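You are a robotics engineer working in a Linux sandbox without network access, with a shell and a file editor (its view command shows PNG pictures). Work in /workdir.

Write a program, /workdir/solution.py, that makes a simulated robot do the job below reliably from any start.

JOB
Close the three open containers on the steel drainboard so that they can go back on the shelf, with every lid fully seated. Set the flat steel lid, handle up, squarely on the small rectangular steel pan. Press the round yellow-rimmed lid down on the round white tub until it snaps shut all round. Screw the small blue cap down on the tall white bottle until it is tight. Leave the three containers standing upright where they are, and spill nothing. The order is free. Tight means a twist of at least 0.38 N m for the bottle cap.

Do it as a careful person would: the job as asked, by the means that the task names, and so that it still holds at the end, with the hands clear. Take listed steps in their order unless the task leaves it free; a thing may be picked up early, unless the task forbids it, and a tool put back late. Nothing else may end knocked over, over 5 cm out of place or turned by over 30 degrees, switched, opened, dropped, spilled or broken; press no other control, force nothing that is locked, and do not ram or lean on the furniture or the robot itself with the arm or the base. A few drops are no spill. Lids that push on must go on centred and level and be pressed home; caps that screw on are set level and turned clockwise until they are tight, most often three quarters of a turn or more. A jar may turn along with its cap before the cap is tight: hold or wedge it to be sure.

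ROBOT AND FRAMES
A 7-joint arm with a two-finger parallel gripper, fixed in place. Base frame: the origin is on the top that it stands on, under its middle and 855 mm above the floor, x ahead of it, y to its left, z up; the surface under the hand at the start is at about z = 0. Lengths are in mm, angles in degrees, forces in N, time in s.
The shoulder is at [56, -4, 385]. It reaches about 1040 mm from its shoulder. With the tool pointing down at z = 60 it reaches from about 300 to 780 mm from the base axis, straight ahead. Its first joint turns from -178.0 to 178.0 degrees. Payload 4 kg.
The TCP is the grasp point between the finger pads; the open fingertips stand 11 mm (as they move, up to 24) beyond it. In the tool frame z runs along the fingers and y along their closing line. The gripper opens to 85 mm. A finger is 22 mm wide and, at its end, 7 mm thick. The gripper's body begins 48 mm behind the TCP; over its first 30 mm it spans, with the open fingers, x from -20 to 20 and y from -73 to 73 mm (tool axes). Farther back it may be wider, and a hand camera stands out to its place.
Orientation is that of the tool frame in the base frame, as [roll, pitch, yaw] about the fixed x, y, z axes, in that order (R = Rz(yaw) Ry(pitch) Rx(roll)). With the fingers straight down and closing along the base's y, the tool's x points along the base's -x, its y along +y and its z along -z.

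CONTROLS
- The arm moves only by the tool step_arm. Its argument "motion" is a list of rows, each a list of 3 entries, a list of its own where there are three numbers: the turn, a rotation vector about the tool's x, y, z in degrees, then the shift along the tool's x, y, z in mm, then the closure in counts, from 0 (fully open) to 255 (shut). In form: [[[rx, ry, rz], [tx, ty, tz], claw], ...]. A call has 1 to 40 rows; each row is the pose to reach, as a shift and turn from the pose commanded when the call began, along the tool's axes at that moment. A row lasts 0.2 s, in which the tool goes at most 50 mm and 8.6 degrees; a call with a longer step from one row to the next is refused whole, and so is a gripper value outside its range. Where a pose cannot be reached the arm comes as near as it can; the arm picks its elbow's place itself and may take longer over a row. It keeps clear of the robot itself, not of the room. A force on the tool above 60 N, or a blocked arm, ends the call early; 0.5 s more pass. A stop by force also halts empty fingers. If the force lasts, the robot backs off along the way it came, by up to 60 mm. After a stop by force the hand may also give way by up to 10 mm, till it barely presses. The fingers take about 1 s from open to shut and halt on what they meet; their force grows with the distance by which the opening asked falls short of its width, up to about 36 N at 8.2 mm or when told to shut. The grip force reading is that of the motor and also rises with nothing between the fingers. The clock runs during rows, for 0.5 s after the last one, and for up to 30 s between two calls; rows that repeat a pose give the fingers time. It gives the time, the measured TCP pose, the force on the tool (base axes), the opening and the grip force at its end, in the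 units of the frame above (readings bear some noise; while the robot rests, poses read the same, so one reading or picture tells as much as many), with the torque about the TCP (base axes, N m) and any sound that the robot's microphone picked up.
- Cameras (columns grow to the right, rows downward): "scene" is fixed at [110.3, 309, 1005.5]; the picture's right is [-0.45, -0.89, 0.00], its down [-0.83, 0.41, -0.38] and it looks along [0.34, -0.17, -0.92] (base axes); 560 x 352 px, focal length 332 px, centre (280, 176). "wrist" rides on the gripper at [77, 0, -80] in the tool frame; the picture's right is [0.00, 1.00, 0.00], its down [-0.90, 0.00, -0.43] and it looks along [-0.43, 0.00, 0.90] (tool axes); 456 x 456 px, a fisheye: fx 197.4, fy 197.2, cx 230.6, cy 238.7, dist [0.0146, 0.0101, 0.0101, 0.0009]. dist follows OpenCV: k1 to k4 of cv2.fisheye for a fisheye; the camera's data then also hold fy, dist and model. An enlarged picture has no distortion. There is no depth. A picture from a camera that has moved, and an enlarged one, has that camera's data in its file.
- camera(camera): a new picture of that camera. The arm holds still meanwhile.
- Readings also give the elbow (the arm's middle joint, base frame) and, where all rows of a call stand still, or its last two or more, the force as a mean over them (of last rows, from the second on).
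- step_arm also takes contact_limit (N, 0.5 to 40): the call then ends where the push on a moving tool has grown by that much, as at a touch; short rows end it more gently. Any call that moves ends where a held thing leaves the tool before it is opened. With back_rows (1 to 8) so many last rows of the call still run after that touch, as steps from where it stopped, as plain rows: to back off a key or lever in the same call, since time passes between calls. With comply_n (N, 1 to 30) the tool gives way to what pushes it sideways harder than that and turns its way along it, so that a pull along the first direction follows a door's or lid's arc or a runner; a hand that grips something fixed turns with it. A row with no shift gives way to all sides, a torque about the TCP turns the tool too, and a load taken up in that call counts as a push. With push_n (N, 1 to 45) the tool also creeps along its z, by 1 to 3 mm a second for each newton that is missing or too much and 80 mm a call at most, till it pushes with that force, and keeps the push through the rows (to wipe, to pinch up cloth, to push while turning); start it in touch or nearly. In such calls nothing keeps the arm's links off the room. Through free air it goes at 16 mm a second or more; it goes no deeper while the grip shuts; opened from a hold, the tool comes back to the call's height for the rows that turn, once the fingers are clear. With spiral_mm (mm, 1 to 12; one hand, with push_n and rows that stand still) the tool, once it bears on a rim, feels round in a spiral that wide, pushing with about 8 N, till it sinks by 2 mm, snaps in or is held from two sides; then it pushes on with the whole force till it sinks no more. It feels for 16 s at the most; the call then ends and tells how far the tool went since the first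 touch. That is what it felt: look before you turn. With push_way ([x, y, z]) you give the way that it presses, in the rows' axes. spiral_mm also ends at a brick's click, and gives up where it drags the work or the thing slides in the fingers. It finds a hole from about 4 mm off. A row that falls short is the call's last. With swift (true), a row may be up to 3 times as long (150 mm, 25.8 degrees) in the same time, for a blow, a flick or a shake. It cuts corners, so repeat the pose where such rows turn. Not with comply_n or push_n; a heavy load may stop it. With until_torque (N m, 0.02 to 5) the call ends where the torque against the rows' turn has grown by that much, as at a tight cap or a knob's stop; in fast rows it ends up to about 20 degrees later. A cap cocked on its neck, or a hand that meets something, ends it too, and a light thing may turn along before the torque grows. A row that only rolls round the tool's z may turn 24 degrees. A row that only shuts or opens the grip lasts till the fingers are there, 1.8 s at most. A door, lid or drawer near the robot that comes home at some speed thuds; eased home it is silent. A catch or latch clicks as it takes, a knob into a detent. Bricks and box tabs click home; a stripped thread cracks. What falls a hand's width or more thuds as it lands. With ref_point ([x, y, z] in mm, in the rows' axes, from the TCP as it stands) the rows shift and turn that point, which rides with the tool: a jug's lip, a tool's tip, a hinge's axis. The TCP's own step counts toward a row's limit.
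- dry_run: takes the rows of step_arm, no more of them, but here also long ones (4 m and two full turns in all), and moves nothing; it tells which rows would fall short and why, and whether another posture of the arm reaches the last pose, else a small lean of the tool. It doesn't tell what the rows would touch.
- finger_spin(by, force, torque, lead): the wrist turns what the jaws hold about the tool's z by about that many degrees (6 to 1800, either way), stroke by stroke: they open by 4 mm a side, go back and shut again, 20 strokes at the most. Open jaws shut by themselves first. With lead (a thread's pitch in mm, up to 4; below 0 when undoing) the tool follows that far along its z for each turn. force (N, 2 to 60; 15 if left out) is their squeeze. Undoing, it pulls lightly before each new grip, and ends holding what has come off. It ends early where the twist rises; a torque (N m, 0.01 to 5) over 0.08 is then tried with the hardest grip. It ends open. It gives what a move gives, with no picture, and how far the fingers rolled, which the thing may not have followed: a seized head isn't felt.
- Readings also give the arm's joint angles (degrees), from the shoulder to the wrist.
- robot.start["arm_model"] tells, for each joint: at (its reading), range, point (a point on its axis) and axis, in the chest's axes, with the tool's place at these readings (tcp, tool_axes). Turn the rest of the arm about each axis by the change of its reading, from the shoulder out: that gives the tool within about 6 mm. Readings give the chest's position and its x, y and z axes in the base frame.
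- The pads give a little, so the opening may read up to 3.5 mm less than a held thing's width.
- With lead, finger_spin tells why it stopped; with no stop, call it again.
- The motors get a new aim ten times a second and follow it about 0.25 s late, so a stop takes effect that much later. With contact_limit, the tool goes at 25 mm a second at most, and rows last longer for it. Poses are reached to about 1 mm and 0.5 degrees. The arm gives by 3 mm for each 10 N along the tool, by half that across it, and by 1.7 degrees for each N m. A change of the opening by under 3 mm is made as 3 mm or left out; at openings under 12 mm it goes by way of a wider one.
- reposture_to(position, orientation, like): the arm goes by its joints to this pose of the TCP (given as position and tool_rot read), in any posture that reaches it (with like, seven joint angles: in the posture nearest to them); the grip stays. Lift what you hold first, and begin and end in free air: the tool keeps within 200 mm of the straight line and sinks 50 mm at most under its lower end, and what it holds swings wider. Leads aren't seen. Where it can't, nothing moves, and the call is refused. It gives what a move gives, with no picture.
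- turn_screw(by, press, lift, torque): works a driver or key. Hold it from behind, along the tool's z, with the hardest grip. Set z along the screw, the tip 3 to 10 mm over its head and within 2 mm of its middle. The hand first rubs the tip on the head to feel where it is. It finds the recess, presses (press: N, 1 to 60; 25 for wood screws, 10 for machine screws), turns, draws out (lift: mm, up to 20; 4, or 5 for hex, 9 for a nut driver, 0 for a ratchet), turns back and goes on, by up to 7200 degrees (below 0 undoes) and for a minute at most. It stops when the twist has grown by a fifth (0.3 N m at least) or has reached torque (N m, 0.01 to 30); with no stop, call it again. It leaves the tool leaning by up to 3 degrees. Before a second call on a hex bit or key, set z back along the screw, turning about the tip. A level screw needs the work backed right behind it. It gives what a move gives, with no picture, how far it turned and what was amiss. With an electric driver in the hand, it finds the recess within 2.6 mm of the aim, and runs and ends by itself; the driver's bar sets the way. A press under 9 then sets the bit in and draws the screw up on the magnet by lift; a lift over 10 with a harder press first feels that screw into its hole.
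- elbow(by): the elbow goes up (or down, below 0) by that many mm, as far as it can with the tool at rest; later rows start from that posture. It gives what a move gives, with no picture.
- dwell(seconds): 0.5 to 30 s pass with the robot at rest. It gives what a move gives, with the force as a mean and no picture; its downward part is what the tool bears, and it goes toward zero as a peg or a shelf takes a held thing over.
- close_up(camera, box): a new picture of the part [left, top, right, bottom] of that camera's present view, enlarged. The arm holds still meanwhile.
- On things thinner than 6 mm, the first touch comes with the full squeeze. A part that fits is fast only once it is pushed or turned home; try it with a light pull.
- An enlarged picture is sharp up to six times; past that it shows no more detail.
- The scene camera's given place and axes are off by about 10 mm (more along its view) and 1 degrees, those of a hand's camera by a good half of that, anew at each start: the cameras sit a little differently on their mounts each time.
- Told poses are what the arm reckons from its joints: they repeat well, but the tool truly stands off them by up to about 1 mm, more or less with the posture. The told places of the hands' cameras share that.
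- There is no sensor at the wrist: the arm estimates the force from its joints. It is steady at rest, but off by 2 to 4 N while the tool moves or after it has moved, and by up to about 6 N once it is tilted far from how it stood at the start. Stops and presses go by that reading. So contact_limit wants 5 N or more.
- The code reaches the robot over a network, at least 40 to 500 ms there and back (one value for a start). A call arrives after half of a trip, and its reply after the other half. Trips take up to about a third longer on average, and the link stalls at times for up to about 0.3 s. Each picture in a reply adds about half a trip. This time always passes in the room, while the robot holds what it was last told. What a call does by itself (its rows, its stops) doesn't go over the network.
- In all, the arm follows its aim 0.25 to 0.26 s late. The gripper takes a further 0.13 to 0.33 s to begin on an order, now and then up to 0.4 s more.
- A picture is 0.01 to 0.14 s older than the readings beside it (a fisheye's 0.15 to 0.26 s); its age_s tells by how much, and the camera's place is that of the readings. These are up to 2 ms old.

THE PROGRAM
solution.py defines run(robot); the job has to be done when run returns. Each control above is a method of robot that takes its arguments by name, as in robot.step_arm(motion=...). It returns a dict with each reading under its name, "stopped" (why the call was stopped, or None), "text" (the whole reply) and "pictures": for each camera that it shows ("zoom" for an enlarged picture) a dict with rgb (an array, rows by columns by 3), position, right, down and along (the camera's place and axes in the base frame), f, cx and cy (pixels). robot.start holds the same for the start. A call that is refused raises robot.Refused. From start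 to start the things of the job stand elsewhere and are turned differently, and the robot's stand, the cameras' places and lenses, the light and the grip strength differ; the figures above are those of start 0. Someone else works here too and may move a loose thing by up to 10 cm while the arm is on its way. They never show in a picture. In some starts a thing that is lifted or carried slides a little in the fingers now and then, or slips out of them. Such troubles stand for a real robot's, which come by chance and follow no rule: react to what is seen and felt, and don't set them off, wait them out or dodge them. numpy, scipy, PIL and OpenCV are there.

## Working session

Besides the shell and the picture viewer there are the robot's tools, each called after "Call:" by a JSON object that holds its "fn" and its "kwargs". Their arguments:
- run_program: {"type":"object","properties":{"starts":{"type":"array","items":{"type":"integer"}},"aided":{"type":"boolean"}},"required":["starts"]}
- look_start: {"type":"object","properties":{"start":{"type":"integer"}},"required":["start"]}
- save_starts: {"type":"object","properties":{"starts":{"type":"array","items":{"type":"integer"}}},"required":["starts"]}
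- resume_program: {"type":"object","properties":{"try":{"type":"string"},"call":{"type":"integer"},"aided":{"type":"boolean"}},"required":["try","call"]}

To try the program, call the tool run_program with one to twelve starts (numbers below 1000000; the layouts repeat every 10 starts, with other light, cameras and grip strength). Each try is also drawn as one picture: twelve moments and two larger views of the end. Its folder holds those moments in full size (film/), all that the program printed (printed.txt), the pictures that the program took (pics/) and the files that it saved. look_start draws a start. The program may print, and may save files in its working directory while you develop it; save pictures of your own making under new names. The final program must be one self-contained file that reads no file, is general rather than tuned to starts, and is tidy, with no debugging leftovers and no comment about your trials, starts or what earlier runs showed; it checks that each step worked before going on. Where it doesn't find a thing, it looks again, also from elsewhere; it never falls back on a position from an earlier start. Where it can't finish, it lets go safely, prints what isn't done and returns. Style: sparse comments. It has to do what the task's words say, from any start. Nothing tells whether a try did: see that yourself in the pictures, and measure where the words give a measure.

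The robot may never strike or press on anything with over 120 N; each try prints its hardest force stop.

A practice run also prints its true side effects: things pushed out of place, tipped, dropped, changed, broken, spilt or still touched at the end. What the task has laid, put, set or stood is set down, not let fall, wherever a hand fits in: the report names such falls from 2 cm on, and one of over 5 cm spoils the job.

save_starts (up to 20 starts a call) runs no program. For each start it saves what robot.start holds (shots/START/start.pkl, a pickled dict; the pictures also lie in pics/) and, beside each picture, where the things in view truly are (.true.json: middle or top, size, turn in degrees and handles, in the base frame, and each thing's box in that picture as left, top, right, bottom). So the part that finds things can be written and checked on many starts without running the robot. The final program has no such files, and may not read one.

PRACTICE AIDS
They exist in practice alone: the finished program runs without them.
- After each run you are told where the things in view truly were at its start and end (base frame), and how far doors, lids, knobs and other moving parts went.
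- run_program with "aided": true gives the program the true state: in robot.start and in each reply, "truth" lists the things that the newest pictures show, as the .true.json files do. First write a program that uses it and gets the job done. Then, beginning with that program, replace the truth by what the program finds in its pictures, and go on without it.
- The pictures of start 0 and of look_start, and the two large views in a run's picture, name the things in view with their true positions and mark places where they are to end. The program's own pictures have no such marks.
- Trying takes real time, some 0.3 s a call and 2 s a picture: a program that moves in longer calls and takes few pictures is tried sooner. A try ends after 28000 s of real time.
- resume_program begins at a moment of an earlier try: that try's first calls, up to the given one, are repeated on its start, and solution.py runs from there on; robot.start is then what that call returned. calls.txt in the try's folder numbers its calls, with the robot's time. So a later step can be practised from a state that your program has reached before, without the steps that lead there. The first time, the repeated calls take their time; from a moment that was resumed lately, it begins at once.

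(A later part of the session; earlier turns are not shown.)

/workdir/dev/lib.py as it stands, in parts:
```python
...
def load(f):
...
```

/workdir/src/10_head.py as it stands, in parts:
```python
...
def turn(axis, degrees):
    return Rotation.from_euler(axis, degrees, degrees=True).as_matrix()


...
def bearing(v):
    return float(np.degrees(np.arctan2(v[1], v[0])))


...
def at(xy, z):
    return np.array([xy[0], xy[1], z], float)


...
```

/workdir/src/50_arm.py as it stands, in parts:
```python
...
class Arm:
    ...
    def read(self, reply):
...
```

```bash
cd /workdir && cat > dev/l2.py <<'EOF'
exec(open('/workdir/dev/lib.py').read())
for f in sorted(glob.glob(f'runs/{sys.argv[1]}_*/log.pkl'),key=lambda f:int(f.split('start')[1].split('/')[0])):
    log=pickle.load(open(f,'rb'))
    for k,e in enumerate(log[:-1]):
        n=log[k+1]
        if e['reach']=='hand' and e['name']=='yellow lid' and n['reach']!='hand':
            F=turn('z',bearing(e['rotation'][:,2])); side=np.sign(e['rotation'][2,1])
            tub=np.array(e['truth']['soda crystals tub']['centre']); g=[x for x in log[:k] if x['name']=='tub'][-1]['guess']
            t2=np.array(n['truth']['soda crystals tub']['centre']); l2=n['truth']['lid']
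            print(f.split('/')[1],'side',side,'tub est err',((at(g,54)-tub)@F)[:2],'held lid-tub',((e['truth']['lid']['centre']-tub)@F),'after',(l2['centre']-t2)@F,l2['tilt'],'tub moved',(t2-tub)@F)
EOF
python dev/l2.py 031; sed -n '/lay_lid/,$p' runs/031_start1/printed.txt | head -30 | cut -c1-150;  sed -n '/lay_lid/,$p' runs/031_start6/printed.txt | head -30 | cut -c1-150
```

```text
031_start0 side -1.0 tub est err [-0.26 -0.2 ] held lid-tub [ -2.  -2. 107.] after [-5.   -1.99 56.  ] 5 tub moved [0. 0. 0.]
031_start1 side -1.0 tub est err [ 0.16 -0.31] held lid-tub [ -1.62  -3.22 108.  ] after [-173.91   -5.83  -49.  ] 180 tub moved [0. 0. 0.]
031_start2 side -1.0 tub est err [-0.  -0.8] held lid-tub [ -0.    -1.41 107.  ] after [-2.12 -0.71 56.  ] 4 tub moved [0. 0. 0.]
031_start3 side -1.0 tub est err [-1.2   0.09] held lid-tub [ -2.64  -1.74 103.  ] after [-15.27  -0.96  56.  ] 6 tub moved [0. 0. 0.]
031_start4 side -1.0 tub est err [-0.25  0.21] held lid-tub [ -1.42  -2.45 106.  ] after [-3.87 -1.03 56.  ] 5 tub moved [0. 0. 0.]
031_start5 side 1.0 tub est err [0.02 0.54] held lid-tub [ -0.5    0.87 107.  ] after [-0.99  1.74 56.  ] 4 tub moved [0. 0. 0.]
031_start6 side -1.0 tub est err [-0.43 -0.36] held lid-tub [ -2.99  -3.01 108.  ] after [-2.99 -3.01 57.  ] 4 tub moved [0. 0. 0.]
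031_start7 side -1.0 tub est err [ 0.53 -0.66] held lid-tub [ -0.7   -1.23 106.  ] after [-4.57 -2.27 56.  ] 5 tub moved [0. 0. 0.]
031_start8 side -1.0 tub est err [ 0.19 -0.44] held lid-tub [ -0.26  -0.97 104.  ] after [-1.48 -1.67 56.  ] 3 tub moved [0. 0. 0.]
031_start9 side -1.0 tub est err [ 0.48 -0.09] held lid-tub [ -1.     0.01 107.  ] after [-4.    0.02 56.  ] 5 tub moved [0. 0. 0.]
031_start11 side -1.0 tub est err [-0.98 -0.78] held lid-tub [ -0.36  -1.37 107.  ] after [-3.83 -3.37 56.  ] 5 tub moved [0. 0. 0.]
031_start18 side -1.0 tub est err [-0.01 -0.23] held lid-tub [  0.  -1. 107.] after [-5. -2. 56.] 5 tub moved [0. 0. 0.]
[137] t246 lay_lid
  [143] t255 sight tub r12 ok sc 0.51 sh 0.90 err [-2.9 -1.7 -0. ] z 54.0 tilt 0 cam 230
  [144] in hand yellow lid: shift [-2.3  3.2  0. ] tilt 12 true 12 err [-2.4  2.7  0.8] w 9.6
  [146] in hand yellow lid: shift [-2.7  3.4  0.2] tilt 11 true 11 err [-3.2  2.5  1.8] w 9.6
[152] t274 press_lid
  [161] t289 sight yellow lid r30 FAIL sc 0.08 sh 0.16 err [ 77.2 147.8  -0. ] z 5.0 tilt 180 cam 251
  [162] t289 sight yellow lid r115 FAIL sc 0.12 sh 0.13 err [103.   75.8  -0. ] z 5.0 tilt 180 cam 251
  [167] t298 sight yellow lid r30 FAIL sc 0.08 sh 0.19 err [ 80.2 147.2  -0. ] z 5.0 tilt 180 cam 312
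  [168] t298 sight yellow lid r115 FAIL sc 0.11 sh 0.12 err [140.3  74.1  -0. ] z 5.0 tilt 180 cam 312
Trouble: the yellow lid is not where it was seen
[168] t298 survey
  [212] t374 sight tub r30 ok sc 0.51 sh 0.93 err [ 0.4 -0.  -0. ] z 54.0 tilt 0 cam 237
[212] t374 slide_lid_over_edge
Trouble: no room for the arm
[215] t380 survey
  [263] t462 sight tub r30 ok sc 0.51 sh 0.93 err [ 1.1 -0.2 -0. ] z 54.0 tilt 0 cam 238
[263] t462 slide_lid_over_edge
Trouble: no room for the arm
[266] t468 survey
  [270] reposture_to [] the arm was blocked; the commanded pose is now the measured one [333.6, 76.9, 407.1] 0.0
Trouble: the arm was stopped: the arm was blocked; the commanded pose is now the measured one
[270] t476 survey
  [319] t563 sight tub r30 ok sc 0.51 sh 0.91 err [ 0.3 -0.1 -0. ] z 54.0 tilt 0 cam 237
[319] t563 slide_lid_over_edge
Trouble: no room for the arm
[323] t572 survey
  [366] t648 sight tub r30 ok sc 0.51 sh 0.83 err [ 1.3 -0.2 -0. ] z 54.0 tilt 0 cam 237
[366] t648 slide_lid_over_edge
Trouble: no room for the arm
[370] t657 survey
[143] t247 lay_lid
  [148] t254 sight tub r12 ok sc 0.45 sh 0.76 err [-0.8 -1.6  0. ] z 54.0 tilt 0 cam 230
  [149] in hand yellow lid: shift [-2.7  2.3  1.5] tilt 11 true 10 err [-2.4  2.2  2. ] w 9.6
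  [153] in hand yellow lid: shift [-2.7  2.   1. ] tilt 11 true 11 err [-1.9  1.2  1.3] w 9.6
[159] t276 press_lid
  [166] t287 sight yellow lid r30 FAIL sc 0.61 sh 0.62 err [ 0.2 -0.5 -0. ] z 111.0 tilt 4 cam 251
  [167] t287 sight yellow lid r115 ok sc 0.60 sh 0.62 err [0.3 0.1 0. ] z 111.0 tilt 4 cam 251
  [170] t292 sight yellow lid r30 FAIL sc 0.61 sh 0.65 err [ 0.2 -0.3  0. ] z 111.0 tilt 4 cam 251
  [171] t292 sight yellow lid r115 ok sc 0.61 sh 0.62 err [0.3 0.2 0. ] z 111.0 tilt 4 cam 251
  [174] t296 sight yellow lid r30 FAIL sc 0.61 sh 0.63 err [-0.  -0.4  0. ] z 111.0 tilt 4 cam 251
  [175] t296 sight yellow lid r115 ok sc 0.61 sh 0.62 err [0.1 0.3 0. ] z 111.0 tilt 4 cam 251
  [180] t303 sight yellow lid r30 FAIL sc 0.61 sh 0.58 err [-0.  -0.1  0. ] z 111.0 tilt 4 cam 251
  [181] t303 sight yellow lid r115 ok sc 0.60 sh 0.62 err [0.1 0.6 0. ] z 111.0 tilt 4 cam 251
  [184] t308 sight yellow lid r30 FAIL sc 0.61 sh 0.58 err [0.7 1.3 0. ] z 111.0 tilt 4 cam 251
  [185] t308 sight yellow lid r115 ok sc 0.60 sh 0.62 err [0.3 0.5 0. ] z 111.0 tilt 4 cam 251
  [188] t312 sight yellow lid r30 FAIL sc 0.61 sh 0.59 err [0.5 1.3 0. ] z 111.0 tilt 4 cam 251
  [189] t312 sight yellow lid r115 ok sc 0.60 sh 0.61 err [-0.   0.5  0. ] z 111.0 tilt 4 cam 251
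Trouble: the yellow lid is not where it was seen
[190] t315 survey
  [232] t387 sight tub r30 FAIL sc 0.28 sh 0.25 err [148.1 -48.   -0. ] z 54.0 tilt 0 cam 237
  [233] t387 sight tub r115 FAIL sc 0.29 sh 0.31 err [144.7 -52.8  -0. ] z 54.0 tilt 0 cam 237
  [238] t396 sight tub r30 FAIL sc 0.31 sh 0.28 err [145.8 -56.2   0. ] z 54.0 tilt 0 cam 237
  [239] t396 sight tub r115 FAIL sc 0.33 sh 0.20 err [150.7 -53.9  -0. ] z 54.0 tilt 0 cam 237
Trouble: the tub is not where it was seen
[242] t402 survey
  [286] t479 sight tub r30 FAIL sc 0.24 sh 0.28 err [155.8 205.5  -0. ] z 54.0 tilt 0 cam 237
  [287] t479 sight tub r115 FAIL sc 0.30 sh 0.33 err [161.5 216.1   0. ] z 54.0 tilt 0 cam 237
  [292] t488 sight tub r30 FAIL sc 0.25 sh 0.40 err [135.7 230.2  -0. ] z 54.0 tilt 0 cam 237
  [293] t488 sight tub r115 FAIL sc 0.28 sh 0.25 err [163.3 220.7   0. ] z 54.0 tilt 0 cam 237
Trouble: the tub is not where it was seen
```

```bash
cd /workdir; ls; wc -l src/*.py dev/*.py
```

```text
dev
pics
runs
shots
solution.py
src
start0
    68 src/10_head.py
    60 src/20_kin.py
   213 src/30_view.py
    81 src/40_space.py
    57 src/45_things.py
   166 src/50_arm.py
    89 src/60_eyes.py
   156 src/70_scout.py
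   429 src/80_jobs.py
    71 dev/base.py
    25 dev/c1.py
     9 dev/c2.py
    20 dev/d1.py
    21 dev/d2.py
    16 dev/d3.py
    24 dev/d4.py
    19 dev/e1.py
    35 dev/e10.py
    28 dev/e2.py
    22 dev/e3.py
    25 dev/e4.py
    12 dev/e5.py
    31 dev/e6.py
    21 dev/e7.py
    22 dev/e8.py
    23 dev/e9.py
    19 dev/h1.py
    16 dev/h2.py
    34 dev/kin.py
     6 dev/l1.py
    10 dev/l2.py
     1 dev/layouts.py
    31 dev/lib.py
    64 dev/mock.py
    11 dev/mont.py
    15 dev/n1.py
    30 dev/n2.py
    13 dev/o1.py
    13 dev/o2.py
    15 dev/o3.py
    47 dev/quick.py
    21 dev/r1.py
    22 dev/r2.py
    19 dev/r3.py
    54 dev/s1.py
     1 dev/startblob.py
    24 dev/top.py
    15 dev/v1.py
    82 dev/wrap.py
    28 dev/x1.py
    32 dev/x2.py
    40 dev/x3.py
    21 dev/x4.py
    35 dev/x5.py
    45 dev/x6.py
  2507 total
```

```bash
cd /workdir; cat src/10_head.py src/20_kin.py src/30_view.py
```

```text
"""Closes the steel pan, the soda tub and the detergent bottle on the drainboard."""
from contextlib import suppress
from dataclasses import dataclass, replace

import cv2
import numpy as np
from scipy.ndimage import gaussian_filter1d
from scipy.optimize import differential_evolution, least_squares
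from scipy.signal import fftconvolve
from scipy.spatial.transform import Rotation

UP = np.array([0.0, 0.0, 1.0])
ALL_ROUND = np.arange(0, 360, 15)


class Trouble(Exception):
    """A step did not work out."""


class NoRoom(Trouble):
    """The arm cannot get there."""


class Moved(Trouble):
    """A thing is not where it just was."""


def turn(axis, degrees):
    return Rotation.from_euler(axis, degrees, degrees=True).as_matrix()


def heading(degrees):
    return turn("z", degrees)[:, 0]


def bearing(v):
    return float(np.degrees(np.arctan2(v[1], v[0])))


def wrap(degrees, period=360.0):
    return (degrees + period / 2) % period - period / 2


def at(xy, z):
    return np.array([xy[0], xy[1], z], float)


def apart(a, b):
    return float(np.hypot(a[0] - b[0], a[1] - b[1]))


def swing(start, end):
    """The least turn from one direction to another."""
    return Rotation.align_vectors([end], [start])[0].as_matrix()


def downward(yaw):
    """Fingers down; the hand camera lies opposite to the heading yaw."""
    return turn("z", yaw) @ np.diag([-1.0, 1.0, -1.0])


def sideways(yaw, side, pitch=0.0):
    """Fingers along the heading yaw, one above the other; side is the sign of the tool's y."""
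    frame = turn("z", yaw) @ turn("y", pitch)
    y, z = side * frame[:, 2], frame[:, 0]
    return np.column_stack([np.cross(y, z), y, z])


class Kinematics:
    """The arm's geometry, for many postures at once."""

    def __init__(self, start):
        model = start["arm_model"]
        chest, origin = np.array(start["chest axes"]).T, np.array(start["chest position"])
        self.rest, self.limits = np.array(model["at"]), np.array(model["range"])
        self.points = np.array(model["point"]) @ chest.T + origin
        axes = np.array(model["axis"]) @ chest.T
        self.axes = axes / np.linalg.norm(axes, axis=1, keepdims=True)
        self.tcp = chest @ model["tcp"] + origin
        self.tool = Rotation.from_matrix(chest @ np.array(model["tool_axes"]).T).as_matrix()

    def forward(self, joints):
        rot, shift = np.tile(np.eye(3), (len(joints), 1, 1)), np.zeros((len(joints), 3))
        points, axes = [], []
        for point, axis, angle in zip(self.points, self.axes, np.radians(joints - self.rest).T):
            points.append(rot @ point + shift)
            axes.append(rot @ axis)
            cross, angle = np.cross(np.eye(3), axis), angle[:, None, None]
            rot = rot @ (np.eye(3) + np.sin(angle) * cross + (1 - np.cos(angle)) * (cross @ cross))
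            shift = points[-1] - rot @ point
        return rot @ self.tcp + shift, rot @ self.tool, np.stack(points, 1), np.stack(axes, 1)

    def inverse(self, joints, position, rotation, rounds):
        """Least joint change to the poses; also tells which were reached."""
        for _ in range(rounds):
            tcp, tool, points, axes = self.forward(joints)
            twist = Rotation.from_matrix(rotation @ tool.transpose(0, 2, 1)).as_rotvec()
            error = np.hstack([(position - tcp) / 300, twist])
            jac = np.concatenate([np.cross(axes, tcp[:, None] - points) / 300, axes], 2)
            step = jac @ np.linalg.solve(jac.transpose(0, 2, 1) @ jac + 1e-3 * np.eye(6), error[..., None])
            step = np.degrees(step[..., 0])
            step *= 25 / np.maximum(25, np.abs(step).max(1, keepdims=True))
            joints = np.clip(joints + step, *self.limits.T)
        return joints, np.linalg.norm(error, axis=1) < 0.01

    def leeway(self, joints):
        return np.minimum(joints - self.limits[:, 0], self.limits[:, 1] - joints).min(1)

    def balls(self, joints, hand):
        """Centres and radii of balls that cover the arm; the hand's come last."""
        tcp, tool, points, _ = self.forward(joints)
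        shoulder, elbow, wrist = points[:, 1], points[:, 3], points[:, 5]
        links = [shoulder + (elbow - shoulder) * k for k in np.linspace(0, 1, 7)]
        links += [elbow + (wrist - elbow) * k for k in np.linspace(1 / 6, 1, 6)]
        centres = np.concatenate([np.stack(links, 1), tcp[:, None] + hand[:, :3] @ tool.transpose(0, 2, 1)], 1)
        return centres, np.r_[[58] * 7, [50] * 6, hand[:, 3]], tool


def hand_balls(width):
    """Rows of x, y, z and radius in the tool frame: wrist, cameras, then fingers."""
    balls = [(0, 0, -250, 48), (0, 0, -190, 48), (0, 0, -135, 44), (0, 0, -90, 42),
             (55, 25, -175, 30), (55, -25, -175, 30), (55, 0, -120, 28), (77, 0, -92, 28)]
    tip = 24.5 - 13.5 * (width / 85) ** 2.5
    for y, z, radius in ((42 + width / 8, -62, 22), (20 + 0.42 * width, tip - 50, 18), (4 + width / 2, tip - 14, 13)):
        balls += [(0, y, z, radius), (0, -y, z, radius)]
    return np.array(balls, float)


def brightness(rgb):
    return np.log(rgb.mean(-1) + 12)


def yellowness(rgb):
    return (np.minimum(rgb[..., 0], rgb[..., 1]) - rgb[..., 2]) / (rgb.mean(-1) + 60) * 2


def blueness(rgb):
    return (rgb[..., 2] - rgb[..., 0]) / (rgb.mean(-1) + 60) * 2


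class View:
    """A picture with its camera."""

    def __init__(self, picture):
        self.picture = picture
        self.rgb = picture["rgb"].astype(np.float32)
        self.fisheye = picture.get("model") == "fisheye"
        self.focal = np.array([picture["f"], picture.get("fy", picture["f"])])
        self.centre = np.array([picture["cx"], picture["cy"]]) - 0.5
        self.visible = np.ones(self.rgb.shape[:2], np.float32)
        self.mount(np.zeros(6))

    def mount(self, error):
        """Corrects the camera's told place by a shift (mm) and a turn (degrees) in its own axes."""
        told = np.array([self.picture[key] for key in ("right", "down", "along")], float).T
        self.place = self.picture["position"] + told @ error[:3]
        self.axes = told @ Rotation.from_rotvec(error[3:], degrees=True).as_matrix()
        return self

    def bend(self, angle):
        return angle * np.polyval([*self.picture["dist"][::-1], 1], angle ** 2)

    def project(self, points):
        local = (points - self.place) @ self.axes
        off = np.hypot(local[..., 0], local[..., 1]) + 1e-9
        if self.fisheye:
            scale = self.bend(np.arctan2(off, local[..., 2])) / off
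        else:
            scale = 1 / np.maximum(local[..., 2], 1e-3)
        return self.centre + self.focal * local[..., :2] * scale[..., None]

    def rays(self, pixels):
        flat = (pixels - self.centre) / self.focal
        off = np.hypot(flat[..., 0], flat[..., 1])[..., None] + 1e-9
        table = np.linspace(0, 1.6, 400)
        angle = np.interp(off, self.bend(table), table) if self.fisheye else np.arctan(off)
        return np.concatenate([flat / off * np.sin(angle), np.cos(angle)], -1) @ self.axes.T

    def cast(self, pixels, z):
        rays = self.rays(pixels)
        return self.place + rays * ((z - self.place[2]) / rays[..., 2])[..., None]

    def hide(self, centres, radii):
        """Masks what these balls cover, and the fisheye's dark border."""
        rows, columns = self.visible.shape
        rays = self.rays(np.dstack(np.meshgrid(np.arange(columns), np.arange(rows))))
        if self.fisheye:
            self.visible[rays @ self.axes[:, 2] < 0.47] = 0
        for offset, radius in zip(centres - self.place, radii):
            if offset @ offset > (radius + 15) ** 2:
                self.visible[rays @ offset > np.sqrt(offset @ offset - radius ** 2)] = 0
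        return self

    def sample(self, points):
        """Colours at a grid of points, and which of them can be seen."""
        pixels = np.clip(self.project(points), -9, 9999).astype(np.float32)
        return (cv2.remap(self.rgb, pixels, None, cv2.INTER_LINEAR, borderMode=cv2.BORDER_REPLICATE),
                cv2.remap(self.visible, pixels, None, cv2.INTER_NEAREST))


@dataclass
class Outline:
    """A level edge of a thing. Points and normals are complex numbers in the thing's own frame.

    The tone rises along the normals; an outline that is not signed may show either way round.
    """

    points: np.ndarray
    normals: np.ndarray
    z: float
    tone: object = brightness
    signed: bool = True
    weight: float = 1.0


def circle(radius, z, rises=-1, **more):
    around = np.exp(2j * np.pi * np.arange(120) / 120)
    return Outline(radius * around, rises * around, z, **more)


def lines(ends, z, **more):
    """Straight edges whose tone rises to their left."""
    points = [np.linspace(a, b, int(abs(b - a) / 3) + 2) for a, b in ends]
    normals = [np.full(len(row), 1j * (b - a) / abs(b - a)) for row, (a, b) in zip(points, ends)]
    return Outline(np.concatenate(points), np.concatenate(normals), z, **more)


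def oblong(half, z, corner=0.0, rises=-1, **more):
    x, y = half
    ends = [(complex(x, corner - y), complex(x, y - corner)), (complex(x - corner, y), complex(corner - x, y))]
    return lines([(sign * a, sign * b)[::-rises] for a, b in ends for sign in (1, -1)], z, **more)


def edge_field(views, grid, outline):
    """Edge directions in the outline's plane, as complex numbers averaged over the views."""
    points = np.dstack([grid.real, grid.imag, np.full(grid.shape, outline.z)])
    total, seen = 0, 0.5
    for view in views:
        rgb, visible = view.sample(points)
        down, across = np.gradient(cv2.GaussianBlur(outline.tone(rgb), (0, 0), 1.0))
        slope, visible = across + 1j * down, cv2.erode(visible, np.ones((5, 5)))
        size = np.abs(slope) + 1e-9
        total = total + visible * (slope / size) ** (1 if outline.signed else 2) * size / (size + 0.04)
        seen = seen + visible
    return total / seen


def match(views, outlines, middle, reach, step, angles=(0.0,), bonus=None):
    """The best (x, y, angle) of the outlines within reach of the middle, and its score."""
    pad = int(max(np.abs(outline.points).max() for outline in outlines) / step) + 2
    ticks = np.arange(-int(reach / step) - pad, int(reach / step) + pad + 1) * step
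    grid = complex(*middle[:2]) + ticks[None] + 1j * ticks[:, None]
    fields = [edge_field(views, grid, outline) for outline in outlines]
    places = grid[pad:-pad, pad:-pad]
    extra = 0 if bonus is None else bonus(places)
    best = (-np.inf, None)
    for angle in angles:
        spin, score = np.exp(1j * np.radians(angle)), 0
        for outline, field in zip(outlines, fields):
            kernel = np.zeros((2 * pad + 1, 2 * pad + 1), complex)
            cells = pad + pad * 1j - outline.points * spin / step
            normals = np.conj(outline.normals * spin) ** (1 if outline.signed else 2)
            np.add.at(kernel, (np.rint(cells.imag).astype(int), np.rint(cells.real).astype(int)), normals)
            score = score + fftconvolve(field, kernel, "valid").real * outline.weight / len(cells)
        score = score / sum(outline.weight for outline in outlines) + extra
        if score.max() > best[0]:
            place = places.flat[score.argmax()]
            best = (score.max(), np.array([place.real, place.imag, angle]))
    return best[1], best[0]


def trace(view, outline, pose, reach):
    """Pixels of the clearest edge within reach of the outline's points, where there is one."""
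    spin = np.exp(1j * np.radians(pose[2]))
    points, normals = complex(*pose[:2]) + outline.points * spin, outline.normals * spin
    offsets = np.arange(-reach - 2, reach + 2, 0.2)
    grid = points[:, None] + normals[:, None] * offsets
    rgb, visible = view.sample(np.dstack([grid.real, grid.imag, np.full(grid.shape, outline.z)]))
    slope = gaussian_filter1d(outline.tone(rgb), 3, axis=1, order=1)[:, 10:-10] * 5
    slope = slope if outline.signed else np.abs(slope)
    edge = points + normals * offsets[10 + slope.argmax(1)]
    edge = edge[visible.all(1) & (slope.max(1) > max(0.03, 0.25 * np.percentile(slope.max(1), 75)))]
    return view.project(np.column_stack([edge.real, edge.imag, np.full(len(edge), outline.z)]))


def pale_body(views, profile, places):
    """How well a white body with these (radius, height) pairs, top first, shows at each place."""
    def tones(view, spots, z):
        rgb, visible = view.sample(np.dstack([spots.real, spots.imag, np.full(spots.shape, z)]))
        return np.where(blueness(rgb) > 0.9, 190, rgb.min(-1)) + 12, visible

    flanks, seen, core = 0, 0.3 * len(profile), 0
    for radius, z in profile:
        for view in views:
            across = 1j * np.exp(1j * np.angle(places - complex(*view.place[:2])))
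            offsets = (5 - radius, radius - 5, -radius - 6, radius + 6)
            tone, visible = map(np.array, zip(*(tones(view, places + across * offset, z) for offset in offsets)))
            flanks = flanks + visible.min(0) * np.tanh(np.log(tone[:2].min(0) / tone[2:]) / 0.3).mean(0)
            seen = seen + visible.min(0)
    for radius, z in profile[:3]:
        tone, visible = map(np.array, zip(*(tones(view, places, z) for view in views)))
        darkest = np.where(visible > 0, tone, 255).min(0) * np.minimum(visible.sum(0) / min(3, len(views)), 1)
        size = int(1.4 * radius / abs(places[0, 1] - places[0, 0])) | 1
        core = core + cv2.blur(np.float32(darkest), (size, size)) / 255 / 3
    return flanks / seen + core


def offsets_from(outline, pose, points):
    """How far the points lie off the outline, along its normals."""
    local = (points[:, 0] + 1j * points[:, 1] - complex(*pose[:2])) * np.exp(-1j * np.radians(pose[2]))
    nearest = np.abs(local[:, None] - outline.points).argmin(1)
    return ((local - outline.points[nearest]) * np.conj(outline.normals[nearest])).real


def fit(view, outlines, pose, reach=2.5):
    """Refines a pose; also gives the share of the outlines that was found in place."""
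    edges = [view.cast(trace(view, outline, pose, reach), outline.z) for outline in outlines]

    def misses(guess):
        return np.concatenate([offsets_from(*pair) for pair in zip(outlines, [guess] * len(edges), edges)]
                              + [(guess - pose) * 0.03])

    result = least_squares(misses, pose, loss="cauchy", f_scale=0.7)
    return result.x, (np.abs(result.fun[:-3]) < 1.2).sum() / sum(len(outline.points) for outline in outlines)


def silhouette(view, tone):
    """A measure of how clearly the picture shows the contour of a convex set of points."""
    down, across = np.gradient(cv2.GaussianBlur(tone(view.rgb), (0, 0), len(view.rgb) / 130))
    size = np.hypot(down, across)
    field = np.dstack([across, down]) / (size + np.percentile(size, 99))[..., None]

    def clarity(points):
        corners = cv2.convexHull(np.float32(view.project(points)))
        sides = np.roll(corners, -1, 0) - corners
        slopes = cv2.remap(field, corners + sides * np.float32([[1], [3], [5], [7]]) / 8, None, cv2.INTER_LINEAR)
        return (slopes.mean(1) * sides[:, 0, ::-1] * (-1, 1)).sum() / np.linalg.norm(sides, axis=2).sum()

    return clarity
```

```bash
cd /workdir; cat src/40_space.py src/45_things.py src/50_arm.py
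```

```text
# The fixed surroundings as boxes (low corner, high corner) in the room frame: its origin is the
# basin's back corner at the drainboard, x points to the back wall and y away from the basin.
SINK_LENGTH, SINK_WIDTH, SINK_DIVIDER = 698.0, 425.0, 30.0
BOARD_MIDDLE, BOARD_REACH = (-290, 360, 0), 480
FAR = 3000
FURNITURE = np.array([
    [(-FAR, 0, -FAR), (FAR, FAR, 0)],                                # drainboard
    [(-FAR, -FAR, -FAR), (FAR, -SINK_WIDTH, 0)],                     # divider and beyond
    [(-FAR, -FAR, -FAR), (-SINK_LENGTH, FAR, 30)],                   # front rim
    [(-FAR, -FAR, -FAR), (FAR, FAR, -200)],                          # floor of the basin
    [(-30, -FAR, -FAR), (FAR, FAR, 12)],                             # back ledge with the hose
    [(42, -FAR, -FAR), (FAR, FAR, 175)],                             # back upstand
    [(70, -FAR, -FAR), (FAR, FAR, 215)],
    [(99, -FAR, -FAR), (FAR, FAR, FAR)],                             # wall
    [(-FAR, 726, -FAR), (FAR, FAR, 215)],                            # side upstand
    [(-208, -FAR, 720), (FAR, FAR, FAR)],                            # shelf
    [(-150, 600, 650), (FAR, 700, FAR)],                             # its bracket
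    [(-30, 600, 580), (FAR, 700, FAR)],
    [(-165, -400, -FAR), (FAR, -100, 260)],                          # taps and spout
], float)
STAND = np.array([(-110, -190, -FAR), (120, 200, 100)], float)
STAND_POSTS = [(-55, 155, 45, FAR), (60, 0, 55, 330)]
WANTED_GAP, MAY_STRAY, TALLEST = 45.0, 100.0, 245.0


def box_gaps(points, boxes):
    outside = np.maximum(boxes[:, 0] - points[..., None, :], points[..., None, :] - boxes[:, 1])
    return np.linalg.norm(np.maximum(outside, 0), axis=-1) + np.minimum(outside.max(-1), 0)


def post_gaps(points, posts):
    """Distances to upright cylinders given as rows of x, y, radius and top."""
    posts = np.array(posts, float)
    aside = np.linalg.norm(points[..., None, :2] - posts[:, :2], axis=-1) - posts[:, 2]
    above = points[..., None, 2] - posts[:, 3]
    return np.hypot(np.maximum(aside, 0), np.maximum(above, 0)) + np.minimum(np.maximum(aside, above), 0)


class Space:
    """Where the room and the loose things are; poses are (x, y, angle)."""

    def __init__(self, things):
        self.room, self.things, self.surveyed = None, list(things), False

    def to_room(self, points):
        return (points - at(self.room, 0)) @ turn("z", self.room[2])

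    def to_base(self, points):
        return np.asarray(points) @ turn("z", self.room[2]).T + at(self.room, 0)

    def posts(self, skip=()):
        if not self.surveyed:
            return [(*self.to_base(BOARD_MIDDLE)[:2], BOARD_REACH, TALLEST)]
        return [(*thing.pose[:2], radius, top + thing.foot) for thing in self.things
                if thing not in skip for radius, top in thing.bulk]

    def gaps(self, centres, radii, skip):
        """Clearances of the arm's balls from everything, one row for each posture."""
        size, outer = radii[:, None], centres[:, 7:]
        parts = [box_gaps(self.to_room(centres), FURNITURE) - size,
                 post_gaps(centres, self.posts(skip) + STAND_POSTS[:1]) - size,
                 post_gaps(outer, STAND_POSTS[1:]) - size[7:],
                 box_gaps(outer, STAND[None]) - size[7:],
                 np.linalg.norm(centres[:, 13:, None] - centres[:, None, :6], axis=-1) - size[13:] - radii[:6]]
        return np.hstack([part.reshape(len(centres), -1) for part in parts])

    def trespass(self, centres, radii, skip):
        """How deep the arm is in the room that a thing would take if it had been moved."""
        widened = np.add(self.posts(skip), (0, 0, MAY_STRAY, 10))
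        return np.maximum(radii[:, None] - post_gaps(centres, widened), 0).max(1).sum(1)

    def vacant(self, places, thing):
        """Whether the thing could be at these places (complex numbers)."""
        x, y, _ = np.moveaxis(self.to_room(np.dstack([places.real, places.imag, 0 * places.real])), -1, 0)
        free = (-SINK_LENGTH < x) & (x < 20) & (0 < y) & (y < 700)
        for other in self.things:
            if other.pose is not None and other not in (thing, thing.on):
                free &= np.abs(places - complex(*other.pose[:2])) > 0.75 * (other.radius + thing.radius)
        return free


@dataclass(eq=False)
class Thing:
    """A loose thing, with its looks from afar (rough) and from straight above (fine).

    Bulk (cylinders that hold it) and body (its white wall) are pairs of radius and height.
    """

    name: str
    radius: float
    top: float
    bulk: list
    rough: list
    fine: list
    least_score: float
    ranges: tuple
    body: tuple = ()
    square: bool = False
    seat: float = 0.0
    pose: np.ndarray = None
    on: "Thing" = None

    @property
    def foot(self):
        return self.on.seat if self.on else 0.0

    @property
    def summit(self):
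        return at(self.pose, self.foot + self.top)

    @property
    def span(self):
        return max(np.abs(outline.points).max() for outline in self.fine)

    def raised(self, outlines):
        return [replace(outline, z=outline.z + self.foot) for outline in outlines]


def make_things():
    """The things in the order in which they are looked for: the plainest to see come first."""
    rings = [circle(58.2, 9.5, tone=yellowness), circle(48.2, 9.5, 1, tone=yellowness)]
    lid = Thing("yellow lid", 59, 9.5, [(59, 10)], rings, rings, 0.35, (220, 280, 360))
    cap = Thing("blue cap", 22.5, 18, [(23, 18)], [circle(22.5, 12, tone=blueness)],
                [circle(22.4, 18, tone=blueness)], 0.35, (190, 250, 350))
    tub = Thing("tub", 55, 107, [(60, 112)], [circle(55, 107)], [circle(55.2, 107, signed=False)], 0.38,
                (210, 270, 330), body=((55, 105), (54, 90), (53, 70), (51, 40), (49, 15)), seat=101.5)
    rim = oblong((88, 81), 65, 20, signed=False)
    pan = Thing("pan", 81, 65, [(112, 68)], [rim, oblong((76.5, 69.5), 65, 14, signed=False)],
                [rim, oblong((77.5, 70.5), 65, 16, 1)], 0.3, (260, 320, 380), square=True, seat=65)
    plate = Thing("steel lid", 80, 3.5, [(40, 36)],
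                  [oblong((87, 80), 3.5), lines([(-30 + 5j, 30 + 5j), (30 - 5j, -30 - 5j)], 28, weight=0.5)],
                  [oblong((87, 80), 3.5, signed=False)], 0.28, (240, 300, 360), square=True)
    bottle = Thing("bottle", 40, 238, [(42, 205), (24, 242)], [circle(17, 238), circle(40, 170)],
                   [circle(16, 214, 1), circle(40, 172)], 0.38, (140, 170, 210), seat=224.5,
                   body=((17, 222), (29, 195), (40, 170), (40, 140), (40, 110), (40, 80), (40, 50), (40, 20)))
    return lid, cap, tub, pan, plate, bottle


NO_LOAD = np.zeros((0, 4))


def between(start, end, share):
    """Poses (positions, rotations) part of the way from start to end."""
    twist = Rotation.from_matrix(np.swapaxes(start[1], -1, -2) @ end[1]).as_rotvec()
    return start[0] + (end[0] - start[0]) * share, start[1] @ Rotation.from_rotvec(twist * share).as_matrix()


def steps(start, end, step, twist):
    angle = np.degrees(Rotation.from_matrix(np.swapaxes(start[1], -1, -2) @ end[1]).magnitude())
    return max(1, int(np.ceil(max(np.max(np.linalg.norm(end[0] - start[0], axis=-1)) / step, np.max(angle) / twist))))


class Arm:
    """Moves the hand and keeps the newest readings."""

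    def __init__(self, robot, space):
        self.robot, self.space = robot, space
        self.kinematics = Kinematics(robot.start)
        self.random = np.random.default_rng(0)
        self.opening, self.heard_snap = 85.0, False
        self.load, self.level_axis = NO_LOAD, None
        self.read(robot.start)

    def read(self, reply):
        self.position = np.array(reply["position"], float)
        self.rotation = turn("xyz", reply["tool_rot"])
        self.joints = np.array(reply["joint angles"], float)
        self.force = np.array(reply.get("mean force", reply["wrist_force"]), float)
        self.torque, self.width = np.array(reply["wrist_torque"], float), reply["width"]
        self.stopped = reply.get("stopped")
        self.heard_snap |= any(line.startswith("heard") and "snap" in line for line in reply["text"].splitlines())

    def move(self, position=None, rotation=None, opening=None, step=35.0, twist=8.0, hold=1, **options):
        """Goes straight to the pose; tells whether it was stopped on the way."""
        if opening is not None:
            self.opening = opening
        claw = int(round(255 * (1 - self.opening / 85)))
        goal = (self.position if position is None else position, self.rotation if rotation is None else rotation)
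        for _ in range(8):
            here = (self.position, self.rotation)
            count = steps(here, goal, step, twist)
            rows = []
            for k in ([*range(1, count + 1)] + [count] * hold)[:40]:
                place, frame = between(here, goal, k / count)
                rows.append([Rotation.from_matrix(here[1].T @ frame).as_rotvec(degrees=True).tolist(),
                             ((place - here[0]) @ here[1]).tolist(), claw])
            self.read(self.robot.step_arm(motion=rows, **options))
            if "left the tool" in str(self.stopped) and not len(self.load):
                continue
            if self.stopped or count <= 40:
                return bool(self.stopped)
        raise Trouble("the arm does not get to its aim")

    def go(self, position=None, rotation=None, opening=None, **options):
        """A move through free air that has to arrive."""
        for _ in range(3):
            if self.move(position, rotation, opening, **options):
                raise Trouble(f"the arm was stopped: {self.stopped}")
            miss = 0 if position is None else np.linalg.norm(self.position - position)
            if miss < 0.6:
                break
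        if miss > 3:
            raise Trouble("the arm did not reach its aim")

    def feel_to(self, position, **options):
        """Goes slowly to a place close to things."""
        self.go(position, contact_limit=10, **options)

    def touch(self, lowest):
        """Goes down till the hand meets something; tells whether it did."""
        return self.move(at(self.position, lowest), step=1.0, contact_limit=5)

    def rise(self, height):
        if self.position[2] < height - 5:
            self.move(at(self.position, height))

    def crowding(self, joints, hand, skip=()):
        """A cost for being near to things, and the least clearance."""
        centres, radii, tool = self.kinematics.balls(joints, hand)
        gaps = self.space.gaps(centres, radii, skip)
        cost = (np.maximum(WANTED_GAP - gaps, 0) ** 2).sum(1) / 100 + self.space.trespass(centres, radii, skip) / 25
        if self.level_axis is not None:
            cost += 60 * (1 - tool[:, 2] @ self.level_axis)
        return cost, gaps.min(1)

    def plan(self, paths, bias=0.0, skip=(), opening=None):
        """Picks the best of some paths (lists of poses), and a posture to begin it in."""
        kinematics, tries = self.kinematics, max(24, 900 // len(paths))
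        hand = hand_balls(self.opening if opening is None else opening)
        which = np.repeat(np.arange(len(paths)), tries)
        spread = np.resize([0] + [25, 60, 90] * (tries // 3), tries)[np.arange(len(which)) % tries, None]
        joints = np.clip(self.joints + spread * self.random.normal(size=(len(which), 7)), *kinematics.limits.T)
        legs = [tuple(np.array([path[k][part] for path in paths]) for part in (0, 1)) for k in range(len(paths[0]))]
        joints, usable = kinematics.inverse(joints, legs[0][0][which], legs[0][1][which], 30)
        first, worst = joints, np.zeros(len(which))
        cost = np.abs(joints - self.joints).sum(1) / 40 + (np.zeros(len(paths)) + bias)[which]
        for start, end in zip(legs[:1] + legs, legs):
            count = steps(start, end, 30, 15)
            shape = (np.vstack([hand, self.load]), ()) if start is end else (hand, skip)
            for k in range(1, count + 1):
                which, joints, first, cost, worst = (a[usable] for a in (which, joints, first, cost, worst))
                if not len(which):
                    raise NoRoom("no room for the arm")
                positions, rotations = between(start, end, k / count)
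                moved, usable = kinematics.inverse(joints, positions[which], rotations[which], 3)
                crowding, gap = self.crowding(moved, *shape)
                leeway = kinematics.leeway(moved)
                worst = np.maximum(worst, crowding + np.maximum(25 - leeway, 0) ** 2 / 15)
                cost += np.abs(moved - joints).sum(1) / 80
                usable &= (gap > -2) & (leeway > 3)
                joints = moved
        if not usable.any():
            raise NoRoom("no room for the arm")
        best = np.argmin(np.where(usable, cost + worst, np.inf))
        return which[best], first[best]

    def route(self, goal):
        """Postures that lead clear of everything to the goal."""
        hand = np.vstack([hand_balls(self.opening), self.load])
        count = int(np.abs(goal - self.joints).max() / 15) + 3
        shares = np.linspace(0, 1, count, endpoint=False)[:, None]
        allowed = min(8, self.crowding(np.array([self.joints, goal]), hand)[1].min() - 3)
        best = mean = self.joints + (goal - self.joints) * np.array([[1 / 3], [2 / 3]])
        spread = np.full((2, 7), 3 + np.abs(goal - self.joints).max() / 5)
        for attempt in range(24):
            vias = np.clip(mean + spread * self.random.normal(size=(60, 2, 7)), *self.kinematics.limits.T)
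            vias[0] = best
            knots = np.concatenate([np.tile(self.joints, (60, 1, 1)), vias, np.tile(goal, (60, 1, 1))], 1)
            legs = np.diff(knots, axis=1)
            postures = knots[:, :3, None] + legs[:, :, None] * shares
            crowding, gap = (a.reshape(60, 3, count) for a in self.crowding(postures.reshape(-1, 7), hand))
            length = np.linalg.norm(legs, axis=2)
            order = np.argsort((length * (1 + crowding.mean(2) / 4)).sum(1) + 300 * (gap.min((1, 2)) < allowed))
            best, mean, spread = vias[order[0]], vias[order[:8]].mean(0), vias[order[:8]].std(0) + 2
            if gap[order[0]].min() >= allowed and (attempt >= 6 or crowding[order[0]].max() < 1):
                return knots[order[0]]
            if attempt % 8 == 7:
                spread += 30
        raise NoRoom("no free way for the arm")

    def travel(self, paths, **options):
        """Goes to the first pose of the best path and returns that path's index."""
        index, goal = self.plan(paths, **options)
        knots = self.route(goal)
        if np.abs(np.diff(knots, 2, axis=0)).max() < 1e-6:
            knots = knots[[0, -1]]
        for start, end in zip(knots, knots[1:]):
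            count = int(np.abs(end - start).max() / 35) + 1
            for k in range(1, count + 1):
                self.reposture(start + (end - start) * k / count)
        self.go(*paths[index][0])
        return index

    def reposture(self, joints):
        position, rotation = (part[0] for part in self.kinematics.forward(joints[None])[:2])
        angles = Rotation.from_matrix(rotation).as_euler("xyz", degrees=True)
        try:
            self.read(self.robot.reposture_to(position=position.tolist(), orientation=angles.tolist(), like=joints.tolist()))
        except self.robot.Refused:
            self.move(position, rotation)
        if self.stopped:
            raise Trouble(f"the arm was stopped: {self.stopped}")
```

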